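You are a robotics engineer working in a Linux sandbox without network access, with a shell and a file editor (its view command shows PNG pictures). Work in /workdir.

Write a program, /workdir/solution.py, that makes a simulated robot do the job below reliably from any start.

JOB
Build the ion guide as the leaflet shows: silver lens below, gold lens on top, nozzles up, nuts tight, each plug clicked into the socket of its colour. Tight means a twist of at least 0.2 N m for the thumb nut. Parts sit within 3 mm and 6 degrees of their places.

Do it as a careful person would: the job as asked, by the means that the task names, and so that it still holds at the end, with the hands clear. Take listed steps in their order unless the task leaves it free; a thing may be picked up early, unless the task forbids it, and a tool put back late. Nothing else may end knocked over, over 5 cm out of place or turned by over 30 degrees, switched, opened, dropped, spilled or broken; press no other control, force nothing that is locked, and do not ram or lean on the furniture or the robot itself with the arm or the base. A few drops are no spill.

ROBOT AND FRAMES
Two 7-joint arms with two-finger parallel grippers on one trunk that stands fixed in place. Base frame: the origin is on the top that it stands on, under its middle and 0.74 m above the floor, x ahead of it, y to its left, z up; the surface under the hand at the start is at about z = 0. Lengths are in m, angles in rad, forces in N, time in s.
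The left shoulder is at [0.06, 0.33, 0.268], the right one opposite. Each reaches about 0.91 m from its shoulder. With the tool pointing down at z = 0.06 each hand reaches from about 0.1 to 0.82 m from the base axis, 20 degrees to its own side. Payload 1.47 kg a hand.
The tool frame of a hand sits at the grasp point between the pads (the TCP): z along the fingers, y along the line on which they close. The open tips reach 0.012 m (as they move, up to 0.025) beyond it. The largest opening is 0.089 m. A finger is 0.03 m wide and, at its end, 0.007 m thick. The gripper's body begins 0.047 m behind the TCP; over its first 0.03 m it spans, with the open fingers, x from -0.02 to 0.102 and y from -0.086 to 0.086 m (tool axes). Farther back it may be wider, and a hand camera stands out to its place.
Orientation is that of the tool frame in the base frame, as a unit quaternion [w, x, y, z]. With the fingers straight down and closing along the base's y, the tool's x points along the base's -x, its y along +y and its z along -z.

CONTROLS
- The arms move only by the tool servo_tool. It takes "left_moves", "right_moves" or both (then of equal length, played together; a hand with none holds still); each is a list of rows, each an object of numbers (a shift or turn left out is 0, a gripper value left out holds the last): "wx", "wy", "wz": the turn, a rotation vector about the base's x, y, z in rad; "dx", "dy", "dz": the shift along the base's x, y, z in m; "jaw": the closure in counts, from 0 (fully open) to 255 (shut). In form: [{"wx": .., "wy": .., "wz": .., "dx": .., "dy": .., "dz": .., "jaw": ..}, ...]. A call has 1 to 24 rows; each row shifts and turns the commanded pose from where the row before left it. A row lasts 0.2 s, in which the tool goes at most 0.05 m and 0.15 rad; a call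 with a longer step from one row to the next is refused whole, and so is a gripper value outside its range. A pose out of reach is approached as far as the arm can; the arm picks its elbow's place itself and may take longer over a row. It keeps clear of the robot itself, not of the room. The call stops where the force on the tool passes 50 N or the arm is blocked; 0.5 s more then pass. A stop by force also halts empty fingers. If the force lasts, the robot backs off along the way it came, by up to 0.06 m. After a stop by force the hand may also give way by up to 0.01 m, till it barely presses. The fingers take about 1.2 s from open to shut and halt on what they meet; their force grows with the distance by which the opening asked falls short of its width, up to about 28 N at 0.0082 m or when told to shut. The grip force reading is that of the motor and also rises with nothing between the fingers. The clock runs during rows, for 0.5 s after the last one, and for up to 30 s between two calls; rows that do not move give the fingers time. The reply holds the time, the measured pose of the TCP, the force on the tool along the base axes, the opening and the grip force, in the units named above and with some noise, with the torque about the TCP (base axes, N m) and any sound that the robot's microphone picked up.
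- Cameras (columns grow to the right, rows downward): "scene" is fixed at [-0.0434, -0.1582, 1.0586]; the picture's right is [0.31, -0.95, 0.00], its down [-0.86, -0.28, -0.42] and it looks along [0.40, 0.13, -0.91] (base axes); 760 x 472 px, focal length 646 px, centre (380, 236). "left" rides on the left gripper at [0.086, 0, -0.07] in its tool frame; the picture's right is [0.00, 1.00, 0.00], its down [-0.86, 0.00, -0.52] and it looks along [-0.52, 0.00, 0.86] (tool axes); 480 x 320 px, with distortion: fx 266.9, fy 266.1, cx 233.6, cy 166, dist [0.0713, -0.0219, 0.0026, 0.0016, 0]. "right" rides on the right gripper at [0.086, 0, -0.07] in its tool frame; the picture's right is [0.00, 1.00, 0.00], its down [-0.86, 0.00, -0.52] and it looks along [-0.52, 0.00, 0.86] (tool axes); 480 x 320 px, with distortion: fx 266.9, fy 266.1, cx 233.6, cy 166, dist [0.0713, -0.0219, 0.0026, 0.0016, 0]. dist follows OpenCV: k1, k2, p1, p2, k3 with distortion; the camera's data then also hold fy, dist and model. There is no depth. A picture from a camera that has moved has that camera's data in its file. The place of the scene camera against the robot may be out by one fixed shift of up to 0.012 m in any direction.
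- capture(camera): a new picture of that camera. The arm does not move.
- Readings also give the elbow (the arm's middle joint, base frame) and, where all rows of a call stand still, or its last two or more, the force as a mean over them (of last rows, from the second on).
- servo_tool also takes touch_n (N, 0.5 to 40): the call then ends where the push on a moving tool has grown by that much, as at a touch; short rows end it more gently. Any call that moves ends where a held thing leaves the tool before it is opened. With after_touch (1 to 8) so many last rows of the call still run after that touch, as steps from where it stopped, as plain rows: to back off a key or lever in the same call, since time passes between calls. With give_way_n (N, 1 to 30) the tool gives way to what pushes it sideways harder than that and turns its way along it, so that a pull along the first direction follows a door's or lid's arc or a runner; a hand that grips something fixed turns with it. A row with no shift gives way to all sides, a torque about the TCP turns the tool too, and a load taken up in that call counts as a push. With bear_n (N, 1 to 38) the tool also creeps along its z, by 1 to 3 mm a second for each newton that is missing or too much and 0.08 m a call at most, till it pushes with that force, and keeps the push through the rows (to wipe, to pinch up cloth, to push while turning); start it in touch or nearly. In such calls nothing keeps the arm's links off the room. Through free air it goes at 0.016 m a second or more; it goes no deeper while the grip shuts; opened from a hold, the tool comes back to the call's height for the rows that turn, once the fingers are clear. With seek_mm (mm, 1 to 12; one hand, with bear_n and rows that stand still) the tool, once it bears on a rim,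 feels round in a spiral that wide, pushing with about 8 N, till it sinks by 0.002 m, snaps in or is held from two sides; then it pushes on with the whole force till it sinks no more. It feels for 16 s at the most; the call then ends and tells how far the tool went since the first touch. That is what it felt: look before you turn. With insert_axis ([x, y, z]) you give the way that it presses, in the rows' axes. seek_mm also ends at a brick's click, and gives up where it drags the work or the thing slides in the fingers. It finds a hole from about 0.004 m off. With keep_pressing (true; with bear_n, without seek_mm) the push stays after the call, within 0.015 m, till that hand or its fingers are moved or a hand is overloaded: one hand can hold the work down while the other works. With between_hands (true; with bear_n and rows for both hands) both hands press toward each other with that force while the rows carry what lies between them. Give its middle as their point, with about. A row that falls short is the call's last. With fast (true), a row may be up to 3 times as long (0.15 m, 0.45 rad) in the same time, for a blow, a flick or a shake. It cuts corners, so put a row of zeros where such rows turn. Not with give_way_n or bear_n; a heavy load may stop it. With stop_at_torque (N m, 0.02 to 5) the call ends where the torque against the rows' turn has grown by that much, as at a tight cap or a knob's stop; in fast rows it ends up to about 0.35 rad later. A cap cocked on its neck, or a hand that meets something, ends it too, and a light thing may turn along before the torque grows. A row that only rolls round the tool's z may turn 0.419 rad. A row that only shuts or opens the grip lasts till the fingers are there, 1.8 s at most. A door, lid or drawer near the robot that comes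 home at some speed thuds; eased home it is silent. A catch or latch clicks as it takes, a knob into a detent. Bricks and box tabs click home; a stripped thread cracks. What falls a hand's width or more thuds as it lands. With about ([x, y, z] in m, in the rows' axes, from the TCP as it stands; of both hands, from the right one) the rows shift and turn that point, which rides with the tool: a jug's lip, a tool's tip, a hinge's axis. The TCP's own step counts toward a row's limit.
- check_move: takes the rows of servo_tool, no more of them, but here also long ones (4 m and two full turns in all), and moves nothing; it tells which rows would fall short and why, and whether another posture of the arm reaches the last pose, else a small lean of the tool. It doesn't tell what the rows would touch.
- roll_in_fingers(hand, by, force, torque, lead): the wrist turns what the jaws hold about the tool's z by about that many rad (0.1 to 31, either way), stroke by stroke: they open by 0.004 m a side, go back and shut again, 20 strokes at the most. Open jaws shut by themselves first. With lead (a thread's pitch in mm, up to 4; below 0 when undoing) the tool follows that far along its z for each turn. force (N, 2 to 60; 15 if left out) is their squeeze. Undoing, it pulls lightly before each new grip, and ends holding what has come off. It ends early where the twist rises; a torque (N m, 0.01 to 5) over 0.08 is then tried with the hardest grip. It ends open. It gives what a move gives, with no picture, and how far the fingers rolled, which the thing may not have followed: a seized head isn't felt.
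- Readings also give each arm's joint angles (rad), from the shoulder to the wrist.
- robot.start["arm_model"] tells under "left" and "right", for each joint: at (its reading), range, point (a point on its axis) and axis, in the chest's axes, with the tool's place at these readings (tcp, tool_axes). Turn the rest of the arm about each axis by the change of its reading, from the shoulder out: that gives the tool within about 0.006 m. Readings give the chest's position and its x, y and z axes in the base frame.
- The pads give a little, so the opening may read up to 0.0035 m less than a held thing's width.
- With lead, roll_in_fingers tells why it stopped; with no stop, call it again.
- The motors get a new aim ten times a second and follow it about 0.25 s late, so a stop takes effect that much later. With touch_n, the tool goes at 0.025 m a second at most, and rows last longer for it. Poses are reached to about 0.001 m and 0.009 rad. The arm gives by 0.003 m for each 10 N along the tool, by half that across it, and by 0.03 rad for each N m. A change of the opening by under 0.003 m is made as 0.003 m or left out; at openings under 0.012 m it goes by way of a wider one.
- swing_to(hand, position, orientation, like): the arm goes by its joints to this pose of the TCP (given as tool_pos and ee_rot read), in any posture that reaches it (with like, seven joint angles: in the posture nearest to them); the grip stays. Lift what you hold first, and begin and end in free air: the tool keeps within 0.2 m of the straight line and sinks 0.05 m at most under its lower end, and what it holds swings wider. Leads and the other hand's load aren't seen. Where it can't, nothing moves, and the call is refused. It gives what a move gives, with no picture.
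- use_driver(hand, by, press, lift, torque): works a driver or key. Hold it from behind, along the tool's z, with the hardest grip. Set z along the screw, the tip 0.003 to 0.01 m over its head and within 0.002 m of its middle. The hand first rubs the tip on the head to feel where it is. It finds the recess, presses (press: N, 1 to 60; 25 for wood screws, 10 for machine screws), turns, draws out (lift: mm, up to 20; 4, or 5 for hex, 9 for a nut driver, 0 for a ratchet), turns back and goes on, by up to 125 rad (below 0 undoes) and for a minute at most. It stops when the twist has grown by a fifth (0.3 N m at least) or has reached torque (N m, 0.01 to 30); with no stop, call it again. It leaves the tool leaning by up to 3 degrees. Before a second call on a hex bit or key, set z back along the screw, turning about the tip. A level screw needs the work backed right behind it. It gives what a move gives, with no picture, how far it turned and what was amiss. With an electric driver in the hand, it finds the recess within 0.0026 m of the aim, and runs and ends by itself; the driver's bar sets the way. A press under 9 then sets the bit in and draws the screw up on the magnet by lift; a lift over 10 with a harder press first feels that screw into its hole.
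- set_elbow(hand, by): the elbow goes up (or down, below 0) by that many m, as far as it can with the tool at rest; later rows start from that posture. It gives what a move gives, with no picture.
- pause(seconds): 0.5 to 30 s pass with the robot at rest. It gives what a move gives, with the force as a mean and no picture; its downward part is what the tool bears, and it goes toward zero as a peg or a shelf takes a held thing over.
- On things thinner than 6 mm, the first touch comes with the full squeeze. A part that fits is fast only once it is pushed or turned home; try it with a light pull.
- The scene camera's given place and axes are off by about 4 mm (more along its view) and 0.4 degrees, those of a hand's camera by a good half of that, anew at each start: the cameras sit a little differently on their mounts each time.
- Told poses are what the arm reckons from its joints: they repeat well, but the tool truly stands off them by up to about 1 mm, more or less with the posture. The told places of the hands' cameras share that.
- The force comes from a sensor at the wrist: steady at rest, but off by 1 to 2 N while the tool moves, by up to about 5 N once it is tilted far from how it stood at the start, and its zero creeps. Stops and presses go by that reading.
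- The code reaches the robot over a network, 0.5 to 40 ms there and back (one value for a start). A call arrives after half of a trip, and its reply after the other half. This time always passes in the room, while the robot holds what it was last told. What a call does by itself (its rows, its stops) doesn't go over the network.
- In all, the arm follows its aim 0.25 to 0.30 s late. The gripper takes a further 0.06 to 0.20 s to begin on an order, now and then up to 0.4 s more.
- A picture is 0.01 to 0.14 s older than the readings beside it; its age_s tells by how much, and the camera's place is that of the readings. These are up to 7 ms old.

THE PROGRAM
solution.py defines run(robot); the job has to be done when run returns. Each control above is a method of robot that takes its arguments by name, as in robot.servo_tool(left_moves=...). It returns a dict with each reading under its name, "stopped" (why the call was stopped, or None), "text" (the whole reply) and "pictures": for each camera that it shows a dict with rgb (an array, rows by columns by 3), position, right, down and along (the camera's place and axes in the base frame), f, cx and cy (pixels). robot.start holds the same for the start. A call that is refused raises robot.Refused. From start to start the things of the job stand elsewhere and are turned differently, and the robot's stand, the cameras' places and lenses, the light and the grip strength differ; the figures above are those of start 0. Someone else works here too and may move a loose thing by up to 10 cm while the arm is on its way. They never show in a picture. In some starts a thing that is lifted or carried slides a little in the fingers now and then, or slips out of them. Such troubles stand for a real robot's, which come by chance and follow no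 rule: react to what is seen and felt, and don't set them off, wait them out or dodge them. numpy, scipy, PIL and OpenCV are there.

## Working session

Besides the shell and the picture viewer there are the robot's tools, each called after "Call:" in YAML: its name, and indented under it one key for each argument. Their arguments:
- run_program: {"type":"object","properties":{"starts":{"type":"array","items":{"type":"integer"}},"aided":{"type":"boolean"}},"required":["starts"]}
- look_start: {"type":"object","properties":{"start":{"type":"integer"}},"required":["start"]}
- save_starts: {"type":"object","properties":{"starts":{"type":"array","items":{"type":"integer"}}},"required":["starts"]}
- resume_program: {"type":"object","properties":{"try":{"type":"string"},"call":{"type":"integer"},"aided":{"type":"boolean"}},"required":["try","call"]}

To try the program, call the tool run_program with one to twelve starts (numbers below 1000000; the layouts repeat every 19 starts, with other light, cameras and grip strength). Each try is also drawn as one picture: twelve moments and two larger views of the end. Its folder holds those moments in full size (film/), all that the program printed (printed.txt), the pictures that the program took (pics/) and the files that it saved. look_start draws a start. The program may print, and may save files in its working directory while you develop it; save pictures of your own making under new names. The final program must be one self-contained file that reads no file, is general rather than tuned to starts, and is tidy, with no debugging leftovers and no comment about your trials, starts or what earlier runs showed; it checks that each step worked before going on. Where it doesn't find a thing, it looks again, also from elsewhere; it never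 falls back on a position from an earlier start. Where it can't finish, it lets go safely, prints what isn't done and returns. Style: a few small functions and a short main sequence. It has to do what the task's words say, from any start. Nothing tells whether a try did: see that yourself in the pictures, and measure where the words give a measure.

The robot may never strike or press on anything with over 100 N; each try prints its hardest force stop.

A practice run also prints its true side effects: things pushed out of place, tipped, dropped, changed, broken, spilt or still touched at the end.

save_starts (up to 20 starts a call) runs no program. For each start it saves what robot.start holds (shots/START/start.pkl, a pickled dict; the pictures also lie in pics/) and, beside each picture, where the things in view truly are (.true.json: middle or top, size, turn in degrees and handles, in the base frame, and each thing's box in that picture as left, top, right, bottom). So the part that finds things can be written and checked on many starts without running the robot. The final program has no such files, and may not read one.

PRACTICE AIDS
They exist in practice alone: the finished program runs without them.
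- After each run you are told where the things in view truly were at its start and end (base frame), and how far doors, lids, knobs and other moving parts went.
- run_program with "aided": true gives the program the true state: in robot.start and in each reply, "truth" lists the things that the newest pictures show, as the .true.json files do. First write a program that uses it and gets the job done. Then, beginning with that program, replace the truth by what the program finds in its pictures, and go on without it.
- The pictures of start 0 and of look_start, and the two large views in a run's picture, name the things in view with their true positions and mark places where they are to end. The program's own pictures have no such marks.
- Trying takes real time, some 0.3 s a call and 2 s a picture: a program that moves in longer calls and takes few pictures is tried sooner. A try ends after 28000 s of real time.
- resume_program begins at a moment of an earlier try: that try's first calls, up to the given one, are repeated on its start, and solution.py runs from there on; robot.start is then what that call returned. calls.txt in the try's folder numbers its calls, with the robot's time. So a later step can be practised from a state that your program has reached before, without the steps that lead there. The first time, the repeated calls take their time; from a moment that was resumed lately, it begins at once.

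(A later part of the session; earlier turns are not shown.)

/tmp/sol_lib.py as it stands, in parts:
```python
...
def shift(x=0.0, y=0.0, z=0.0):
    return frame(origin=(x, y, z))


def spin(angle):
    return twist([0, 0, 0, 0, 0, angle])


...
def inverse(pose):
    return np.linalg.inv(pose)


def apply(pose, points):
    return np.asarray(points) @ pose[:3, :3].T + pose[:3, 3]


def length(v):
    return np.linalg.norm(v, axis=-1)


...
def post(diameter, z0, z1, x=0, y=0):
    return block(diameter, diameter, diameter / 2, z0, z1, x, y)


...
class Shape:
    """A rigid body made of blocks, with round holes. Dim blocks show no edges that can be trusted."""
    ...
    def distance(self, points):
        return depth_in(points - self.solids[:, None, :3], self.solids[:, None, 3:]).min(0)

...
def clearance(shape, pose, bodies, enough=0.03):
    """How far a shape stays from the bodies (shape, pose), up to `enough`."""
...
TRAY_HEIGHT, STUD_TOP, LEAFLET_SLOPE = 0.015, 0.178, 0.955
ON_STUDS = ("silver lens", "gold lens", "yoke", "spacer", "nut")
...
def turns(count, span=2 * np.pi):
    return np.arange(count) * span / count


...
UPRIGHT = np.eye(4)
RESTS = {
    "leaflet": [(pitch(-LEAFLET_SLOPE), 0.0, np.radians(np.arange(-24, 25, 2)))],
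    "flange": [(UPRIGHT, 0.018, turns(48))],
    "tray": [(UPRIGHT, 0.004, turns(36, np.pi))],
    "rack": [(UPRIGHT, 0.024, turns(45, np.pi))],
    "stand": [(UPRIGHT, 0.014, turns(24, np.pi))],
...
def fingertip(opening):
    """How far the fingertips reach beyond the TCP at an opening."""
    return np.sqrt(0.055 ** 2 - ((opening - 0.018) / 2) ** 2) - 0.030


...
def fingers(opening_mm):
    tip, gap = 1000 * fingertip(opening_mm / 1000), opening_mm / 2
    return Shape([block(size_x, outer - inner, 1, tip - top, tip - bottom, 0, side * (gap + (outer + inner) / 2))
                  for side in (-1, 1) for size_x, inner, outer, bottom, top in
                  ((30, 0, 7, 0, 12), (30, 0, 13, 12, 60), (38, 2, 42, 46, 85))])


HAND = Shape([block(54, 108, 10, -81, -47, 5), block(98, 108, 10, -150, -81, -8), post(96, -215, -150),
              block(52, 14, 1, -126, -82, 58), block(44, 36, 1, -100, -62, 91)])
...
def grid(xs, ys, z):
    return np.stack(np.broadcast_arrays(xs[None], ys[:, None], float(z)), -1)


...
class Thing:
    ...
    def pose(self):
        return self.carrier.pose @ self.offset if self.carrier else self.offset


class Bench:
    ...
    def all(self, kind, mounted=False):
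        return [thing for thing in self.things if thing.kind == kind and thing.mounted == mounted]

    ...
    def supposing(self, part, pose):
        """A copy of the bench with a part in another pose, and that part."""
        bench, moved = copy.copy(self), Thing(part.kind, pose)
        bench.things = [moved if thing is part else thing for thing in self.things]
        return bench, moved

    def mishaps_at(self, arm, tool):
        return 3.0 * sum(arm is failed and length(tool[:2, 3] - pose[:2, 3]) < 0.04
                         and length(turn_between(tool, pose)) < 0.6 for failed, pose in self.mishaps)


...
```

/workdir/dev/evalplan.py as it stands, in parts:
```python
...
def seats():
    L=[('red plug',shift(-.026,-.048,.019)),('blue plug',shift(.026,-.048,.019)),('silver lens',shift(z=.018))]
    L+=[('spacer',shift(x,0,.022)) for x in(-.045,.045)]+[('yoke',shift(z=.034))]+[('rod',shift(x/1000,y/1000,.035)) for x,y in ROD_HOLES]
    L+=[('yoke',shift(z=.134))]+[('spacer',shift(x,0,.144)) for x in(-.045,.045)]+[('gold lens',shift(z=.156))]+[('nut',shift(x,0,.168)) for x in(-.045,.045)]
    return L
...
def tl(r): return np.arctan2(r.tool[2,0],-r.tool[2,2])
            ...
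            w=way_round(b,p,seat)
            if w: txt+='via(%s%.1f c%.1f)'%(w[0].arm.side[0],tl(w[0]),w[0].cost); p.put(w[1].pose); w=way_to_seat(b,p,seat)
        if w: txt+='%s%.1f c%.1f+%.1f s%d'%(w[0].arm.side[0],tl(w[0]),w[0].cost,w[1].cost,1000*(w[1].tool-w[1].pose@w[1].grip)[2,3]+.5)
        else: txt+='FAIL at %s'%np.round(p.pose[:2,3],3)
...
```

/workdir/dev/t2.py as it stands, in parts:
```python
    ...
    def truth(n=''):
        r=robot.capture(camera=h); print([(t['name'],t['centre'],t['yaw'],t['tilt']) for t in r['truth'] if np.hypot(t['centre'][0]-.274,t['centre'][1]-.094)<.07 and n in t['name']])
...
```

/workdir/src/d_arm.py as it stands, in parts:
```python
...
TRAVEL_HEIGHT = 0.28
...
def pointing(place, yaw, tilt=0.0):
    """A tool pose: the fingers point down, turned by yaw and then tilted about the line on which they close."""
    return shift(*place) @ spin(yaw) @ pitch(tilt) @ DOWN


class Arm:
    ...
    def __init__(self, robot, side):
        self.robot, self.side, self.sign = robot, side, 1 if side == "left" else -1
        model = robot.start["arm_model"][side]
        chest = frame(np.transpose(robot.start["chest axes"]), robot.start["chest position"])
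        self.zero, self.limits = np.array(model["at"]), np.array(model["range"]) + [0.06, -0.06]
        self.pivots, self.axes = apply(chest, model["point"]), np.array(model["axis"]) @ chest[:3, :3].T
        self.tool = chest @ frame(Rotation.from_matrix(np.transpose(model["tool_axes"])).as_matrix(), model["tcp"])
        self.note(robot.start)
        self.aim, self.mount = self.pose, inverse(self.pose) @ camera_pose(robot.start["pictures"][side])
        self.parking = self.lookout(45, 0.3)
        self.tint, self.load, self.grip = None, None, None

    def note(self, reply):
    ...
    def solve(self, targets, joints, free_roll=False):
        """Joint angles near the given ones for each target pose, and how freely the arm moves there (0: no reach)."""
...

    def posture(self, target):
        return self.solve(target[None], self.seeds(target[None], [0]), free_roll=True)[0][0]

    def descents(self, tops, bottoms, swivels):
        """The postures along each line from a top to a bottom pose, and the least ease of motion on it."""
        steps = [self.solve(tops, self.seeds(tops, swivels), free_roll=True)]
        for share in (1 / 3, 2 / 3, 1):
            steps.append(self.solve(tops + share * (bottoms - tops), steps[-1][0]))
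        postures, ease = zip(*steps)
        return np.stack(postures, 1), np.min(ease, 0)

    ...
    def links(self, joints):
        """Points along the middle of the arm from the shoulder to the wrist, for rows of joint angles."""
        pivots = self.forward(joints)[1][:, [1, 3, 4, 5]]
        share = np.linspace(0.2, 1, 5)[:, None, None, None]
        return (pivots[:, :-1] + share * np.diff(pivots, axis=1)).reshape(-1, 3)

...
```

View /workdir/dev/m1.png

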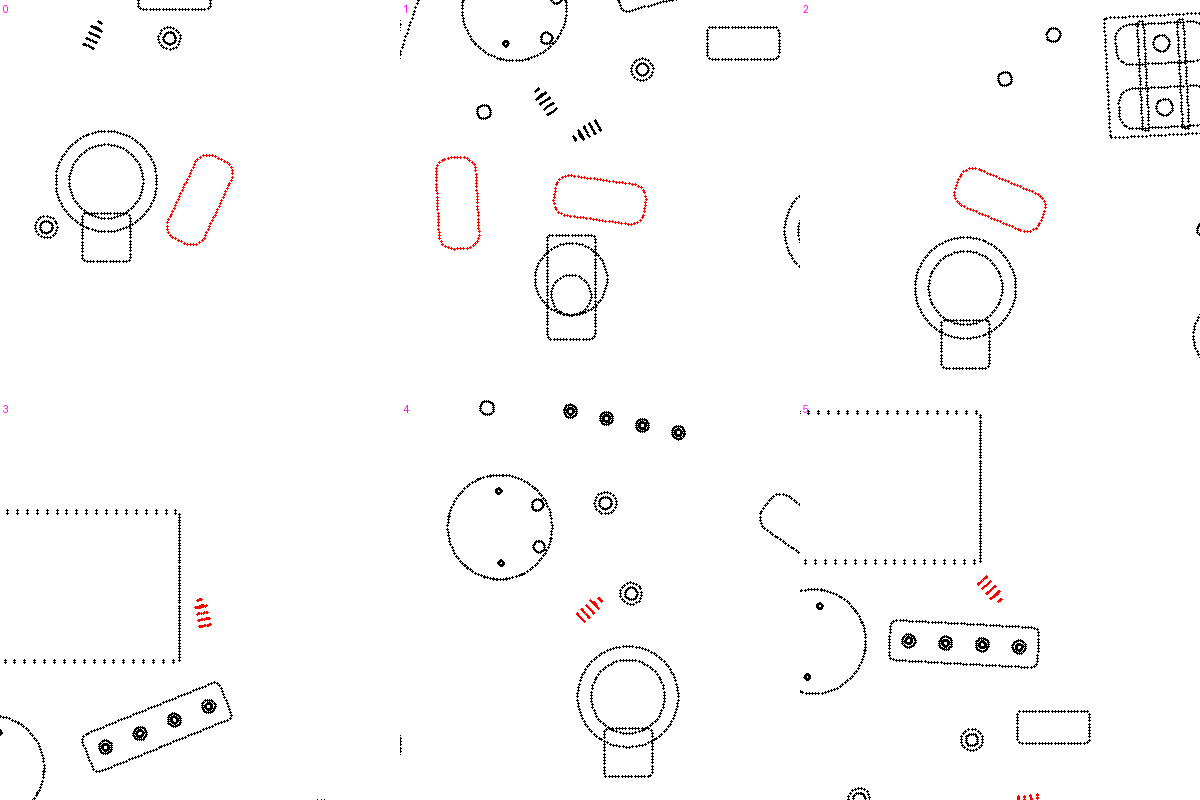

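```bash
cd /workdir; cat > src/f_plan.py <<'E'


# ---------------------------------------------------------------- choosing how to hold and where to reach

# A part's width, the height on its axis where the pads close, how far the fingertips may reach below that,
# the tilts of the hand that suit its seat (the best first) and the number of turns that leave it the same.
Hold = collections.namedtuple("Hold", "width height depths tilts symmetry")
LENS_HOLD = Hold(0.050, 0.002, (0.006, 0.001), (0.0,), 2)
PLUG_HOLD = Hold(0.014, 0.022, (0.0055,), (-0.6, 0.6, -0.8, 0.8), 24)
HOLDS = {
    "silver lens": LENS_HOLD, "gold lens": LENS_HOLD, "red plug": PLUG_HOLD, "blue plug": PLUG_HOLD,
    "yoke": Hold(0.050, 0.005, (0.0035,), (0.0,), 2),
    "spacer": Hold(0.017, 0.006, (0.0045,), (0.8, 0.6, 0.3, 0.0, -0.6, -0.8), 24),
    "rod": Hold(0.008, 0.104, (0.004,), (0.0,), 24),
    "nut": Hold(0.027, 0.014, (0.008,), (0.0, 0.3, 0.6, 0.8, -0.3, -0.6, -0.8), 24),
}
TILTS = (0.0, 0.3, -0.3, 0.6, -0.6, 0.8, -0.8, 0.97, -0.97)
SPARE_OPENING, RELEASE_OPENING, HOVER = 0.014, 0.008, 0.05
SHOULDERS = Shape([post(140, 200, 340, 60, y) for y in (-330, 330)])
PILLARS = np.array([[0.06, 0.33], [0.06, -0.33], [-0.02, 0]])

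# The tool's pose in the part's frame and the width that is held.
Grip = collections.namedtuple("Grip", "cost pose width")
# One way to come down on a part: the part's pose, and the tool's pose at the bottom and at the top of the way.
Reach = collections.namedtuple("Reach", "cost arm grip pose tool top joints")


def grips(part, makeshift=False):
    """The grips that can take a part as it rests, each with a corner of the pads just under the point that is held.
    Makeshift grips, off the middle or by the ends, serve only to move the part."""
    hold, across = HOLDS[part.kind], part.pose[:3, 1]
    lies, point = abs(part.pose[2, 2]) < 0.7, np.array([0, 0, hold.height])
    places = [(0, point, yaw, hold.width) for yaw in (0, np.pi)[:1 + lies]]
    if makeshift and hold.symmetry == 2:
        places += [(1, point + [x, 0, 0], 0, hold.width) for x in (-0.028, 0.028)]
    if makeshift and lies and part.shape.extent[2] < 0.03:
        places += [(1, part.shape.middle, yaw, 2 * part.shape.extent[2]) for yaw in (-np.pi / 2, np.pi / 2)]
    for (cost, point, yaw, width), tilt, depth in itertools.product(places, TILTS, hold.depths):
        side, corner = np.copysign(1, tilt), 0.002 / np.tan(abs(tilt)) if tilt else 0.015
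        tool = (shift(*apply(part.pose, point)) @ spin(yaw + np.arctan2(-across[0], across[1]))
                @ pointing([side * corner, 0, -depth], 0, tilt) @ shift(side * 0.015, 0, -fingertip(width)))
        yield Grip(cost + abs(tilt) - depth, inverse(part.pose) @ tool, width)


def alike(kind, pose):
    return np.array([pose @ spin(angle) for angle in turns(HOLDS[kind].symmetry)])


def hand_gap(tool, openings, bodies):
    """The room that is left round the hand in a pose; below zero it does not fit there."""
    jaws = [fingers(round(1000 * opening)) for opening in openings]
    lowest = [apply(tool, shape.skin)[:, 2].min() for shape in (HAND, *jaws)]
    if lowest[0] < 0.004 or min(lowest) < 0.0005:
        return -1.0
    return min(clearance(HAND, tool, bodies) - 0.004, *(clearance(shape, tool, bodies) - 0.0006 for shape in jaws))


def tops_over(tools, height):
    """Where ways down to tool poses begin: straight above them, but well away from the robot's own pillars."""
    tops = tools.copy()
    tops[:, 2, 3] = height
    for pillar in PILLARS:
        away = tops[:, :2, 3] - pillar
        tops[:, :2, 3] = pillar + away * np.maximum(0.2 / length(away), 1)[:, None]
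    return tops


def way_is_free(bench, arm, top, tool, opening, postures, bodies):
    points, other = arm.links(postures), bench.other(arm)
    hover = shift(z=HOVER) @ tool
    return (points[:, 2].min() > 0.08 and length(points[:, None] - other.parked_links).min() > 0.15
            and all(shape.distance(apply(inverse(pose), points)).min() > 0.065 for shape, pose in bodies[1:-1])
            and all(hand_gap(hover + share * (top - hover), [opening], bodies) > 0 for share in np.linspace(0, 1, 5)))


def reach(bench, arm, part, pose, grip, spare, slides=(0.0,)):
    """The best way for an arm to a part in a pose, or None. The hand opens by `spare` there;
    where it has no room, it may stop short by one of the slides."""
    bodies, poses = [*bench.bodies(part), (SHOULDERS, UPRIGHT)], alike(part.kind, pose)
    poses = poses[(poses @ grip.pose)[:, 2, 2] < -0.5]
    if abs(pose[2, 2]) < 0.7:
        poses = poses[np.abs(poses[:, 2, 1]) < 0.1]
    if not len(poses):
        return None
    swivels, tools = np.repeat([0, -0.7, 0.7], len(poses)), np.tile(poses @ grip.pose, (3, 1, 1))
    tops = tops_over(tools, TRAVEL_HEIGHT + HOLDS[part.kind].height)
    postures, ease = arm.descents(tops, tools, swivels)
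    costs = 0.1 / np.maximum(ease, 1e-3) + np.abs(swivels) + [bench.mishaps_at(arm, tool) for tool in tools]
    best = None
    for i in np.argsort(costs)[:np.count_nonzero(ease > 0.04)]:
        if best and best.cost < costs[i] + 0.3:
            break
        for slide in slides:
            tool = shift(z=slide) @ tools[i]
            gap = hand_gap(tool, (grip.width, grip.width + spare), bodies)
            if gap > 0:
                cost = costs[i] + 10 * slide + max(0, 1 - gap / 0.008)
                if not (best and best.cost < cost) and way_is_free(bench, arm, tops[i], tool, grip.width + spare,
                                                                   postures[i], bodies):
                    best = Reach(cost, arm, grip, poses[i % len(poses)], tool, tops[i], postures[i, 0])
                break
    return best


def takings(bench, part, options):
    """The reaches that can take a part with one of the grips, the easier grips first."""
    for grip, arm in itertools.product(sorted(options, key=lambda grip: grip.cost), bench.arms):
        take = reach(bench, arm, part, part.pose, grip, SPARE_OPENING)
        if take:
            yield take


def way_to_seat(bench, part, seat):
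    """The best pair of reaches (taking, leaving) that brings a part straight to its seat, or None."""
    tilts, options, best, best_cost = np.array(HOLDS[part.kind].tilts), [], None, np.inf
    for grip in grips(part):
        misfit = np.abs(tilts - np.arctan2(grip.pose[2, 0], -grip.pose[2, 2]))
        if misfit.min() < 0.05:
            options.append(grip._replace(cost=0.5 * misfit.argmin() + 0.1 * grip.cost))
    slides = np.arange(0, max((STUD_TOP - 0.055 - seat[2, 3]) * (part.kind in ON_STUDS), 0.001), 0.008)
    for take in takings(bench, part, options):
        if best_cost < take.grip.cost + 2:
            break
        leave = reach(bench, take.arm, part, seat, take.grip, RELEASE_OPENING, slides)
        if leave and take.grip.cost + take.cost + leave.cost < best_cost:
            best, best_cost = (take, leave), take.grip.cost + take.cost + leave.cost
    return best


def free_spots(bench, part):
    """Resting poses for a part on the bare table, the roomiest and nearest to the middle first."""
    points = grid(np.arange(0.14, 0.45, 0.02), np.arange(-0.5, 0.51, 0.02), 0.005).reshape(-1, 3)
    room = np.min([shape.distance(apply(inverse(pose), points)) for shape, pose in bench.bodies(part)], 0)
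    merit = np.minimum(room - part.shape.radius, 0.06) - 0.1 * length(points - [0.3, 0, 0])
    rest, _, angles = RESTS[part.kind][0]
    rest = shift(z=-apply(rest, part.shape.skin)[:, 2].min()) @ rest
    for _ in range(8):
        best = merit.argmax()
        if room[best] > part.shape.radius + 0.005:
            yield from (shift(*points[best, :2]) @ spin(angle) @ rest for angle in angles[::len(angles) // 6 or 1])
        merit[length(points - points[best]) < 0.07] = -1


def way_round(bench, part, seat):
    """A pair of reaches that brings a part to a free spot from which it can be taken to its seat, or None."""
    takes = list(itertools.islice(takings(bench, part, grips(part, makeshift=True)), 4))
    takes.sort(key=lambda take: take.cost + take.grip.cost)
    for spot in free_spots(bench, part) if takes else ():
        leaves = ((take, reach(bench, take.arm, part, spot, take.grip, RELEASE_OPENING)) for take in takes)
        way = next((way for way in leaves if way[1]), None)
        if way and way_to_seat(*bench.supposing(part, spot), seat):
            return way
    return None
E
python - <<'E'
p='/workdir/src/d_arm.py'; s=open(p).read()
s=s.replace('''    def posture(self, target):''','''    def posture(self, target):''')
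s=s.replace('''        self.tint, self.load, self.grip = None, None, None
''','''        self.parked_links = self.links(self.posture(self.parking)[None])
        self.tint, self.load, self.grip = None, None, None
''')
s=s.replace('''        for share in (1 / 3, 2 / 3, 1):
            steps.append(self.solve(tops + share * (bottoms - tops), steps[-1][0]))
''','''        for share in (1 / 3, 2 / 3, 1):
            steps.append(self.solve(tops + share * (bottoms - tops), steps[-1][0]))
''')
open(p,'w').write(s)
p='/workdir/dev/evalplan.py'; s=open(p).read()
s=s.replace('w[1].pose@w[1].grip)','w[1].pose@w[1].grip.pose)').replace("'via(%s%.1f c%.1f)'%(w[0].arm.side[0],tl(w[0]),w[0].cost)","'via(%s%.1f c%.1f g%.1f)'%(w[0].arm.side[0],tl(w[0]),w[0].cost,w[0].grip.cost)")
open(p,'w').write(s)
E
cat > dev/allplan.sh <<'E'
export OMP_NUM_THREADS=1 OPENBLAS_NUM_THREADS=1; (python dev/evalplan.py 0 1 2 3 4 5 6 7 8 9 > /tmp/p1.txt &  python dev/evalplan.py 10 11 12 13 14 15 16 17 18 > /tmp/p2.txt; wait); cat /tmp/p1.txt /tmp/p2.txt | python -c "
import sys,re
for l in sys.stdin:
    P=l.strip().split(' | '); h=P[0].split()[:2]; P[0]=' '.join(P[0].split()[2:])
    print(*h,*[p for p in P if 'FAIL' in p or 'via' in p or 'NOT' in p or max(map(float,re.findall(r'[c+](\d+\.\d)',p)))>2.4],sep=' | ')
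"
E
bash dev/allplan.sh
```

```text
0 | 15s | red:via(r-0.0 c1.8 g-0.0)r1.0 c0.9+1.1 s0 | blu:via(l-0.0 c1.3 g-0.0)r1.0 c0.9+1.2 s0
1 | 15s | yok:via(l-0.3 c0.9 g0.3)r-0.0 c1.0+1.0 s0
2 | 16s | red:via(l-0.0 c1.3 g-0.0)l0.8 c1.7+1.3 s0 | yok:via(l-0.3 c1.9 g0.3)l-0.0 c0.9+1.8 s48
3 | 17s
4 | 19s | red:via(r-0.3 c0.9 g0.3)r0.8 c1.7+1.3 s0 | blu:via(r-0.0 c0.9 g-0.0)r0.8 c1.7+1.3 s0 | yok:via(r0.8 c2.1 g0.8)r-0.0 c0.9+0.9 s0
5 | 15s | red:via(r0.3 c1.9 g0.3)l1.0 c0.9+1.5 s0 | blu:via(r-0.0 c1.4 g-0.0)l1.0 c0.9+1.2 s0 | yok:FAIL at [0.026 0.127]
6 | 11s | red:via(l0.3 c1.1 g1.3)l1.0 c1.2+1.0 s0
7 | 15s | red:via(r-0.0 c1.0 g-0.0)l0.8 c2.4+1.3 s0
8 | 15s | yok:via(l-0.3 c0.9 g1.3)r-0.0 c0.9+1.1 s0
9 | 14s | blu:via(r-0.0 c1.1 g-0.0)l1.0 c1.3+1.0 s0 | yok:via(r-0.3 c1.0 g1.3)l-0.0 c1.0+1.0 s0
10 | 12s | blu:via(r-0.0 c1.5 g-0.0)r1.0 c2.4+1.1 s0 | yok:via(l-0.6 c2.2 g1.6)l-0.0 c1.1+1.7 s48
11 | 11s | red:via(r-0.0 c0.9 g-0.0)l1.0 c0.9+1.0 s0
12 | 18s | red:via(r-0.0 c1.6 g-0.0)r1.0 c0.9+1.1 s0 | blu:r1.0 c2.6+1.0 s0
13 | 15s | red:via(l-0.0 c0.9 g-0.0)l1.0 c1.4+1.0 s0 | blu:via(r-0.0 c1.1 g-0.0)l1.0 c1.4+1.1 s0
14 | 20s | red:via(r0.3 c1.2 g1.3)l0.8 c2.0+1.7 s0 | sil:l-0.0 c2.5+2.1 s72
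15 | 19s | red:via(r0.3 c1.7 g1.3)r1.0 c0.9+1.1 s0 | blu:via(r0.6 c1.4 g0.6)r1.0 c0.9+1.0 s0
16 | 21s | blu:via(r-0.0 c1.0 g-0.0)l1.0 c1.4+1.7 s0
17 | 19s | red:via(r-0.3 c1.8 g1.3)r0.8 c1.4+1.5 s0
18 | 18s | red:via(l0.6 c1.6 g1.6)l1.0 c1.7+1.2 s0 | yok:via(r-0.3 c0.9 g0.3)r-0.0 c1.2+1.0 s0
```

```bash
cd /workdir; python - <<'E'
p='/workdir/src/f_plan.py'; s=open(p).read()
s=s.replace('PILLARS = np.array([[0.06, 0.33], [0.06, -0.33], [-0.02, 0]])','PILLARS = [((0.06, 0.33), 0.2), ((0.06, -0.33), 0.2), ((-0.02, 0.0), 0.14)]')
s=s.replace('for pillar in PILLARS:','for pillar, berth in PILLARS:').replace('np.maximum(0.2 / length(away), 1)','np.maximum(berth / length(away), 1)')
open(p,'w').write(s)
E
python dev/evalplan.py 5 8 | cut -c1-900
```

```text
5 19s red:via(r0.3 c1.9 g0.3)l1.0 c0.9+1.5 s0 | blu:via(r-0.0 c1.4 g-0.0)l1.0 c0.9+1.2 s0 | sil:r-0.0 c1.3+2.1 s72 | spa:r0.8 c0.8+1.9 s40 | spa:l0.8 c0.8+1.9 s40 | yok:r-0.0 c0.9+1.9 s48 | rod:r-0.0 c0.7+0.7 s0 | rod:r-0.0 c0.7+1.7 s0 | rod:r-0.0 c0.7+1.7 s0 | rod:r-0.0 c0.7+1.7 s0 | yok:r-0.0 c1.2+1.0 s0 | spa:r0.8 c0.9+1.7 s0 | spa:l-0.6 c1.0+1.7 s0 | gol:r-0.0 c1.3+0.7 s0 | nut:r-0.0 c1.1+0.7 s0 | nut:r-0.6 c0.9+0.7 s0
8 15s red:l1.0 c2.3+1.0 s0 | blu:l0.8 c1.4+1.4 s0 | sil:l-0.0 c1.5+2.1 s64 | spa:r0.8 c1.1+1.9 s40 | spa:r0.8 c0.8+1.9 s40 | yok:r-0.0 c0.9+1.7 s48 | rod:l-0.0 c1.1+0.8 s0 | rod:r-0.0 c0.8+2.0 s0 | rod:r-0.0 c0.8+1.9 s0 | rod:r-0.0 c0.8+2.0 s0 | yok:via(l-0.3 c0.8 g1.3)r-0.0 c0.9+1.1 s0 | spa:l0.8 c1.1+1.7 s0 | spa:r0.8 c1.2+1.7 s0 | gol:l-0.0 c1.5+0.7 s0 | nut:l-0.0 c0.9+0.7 s0 | nut:r0.3 c1.3+0.8 s0
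```

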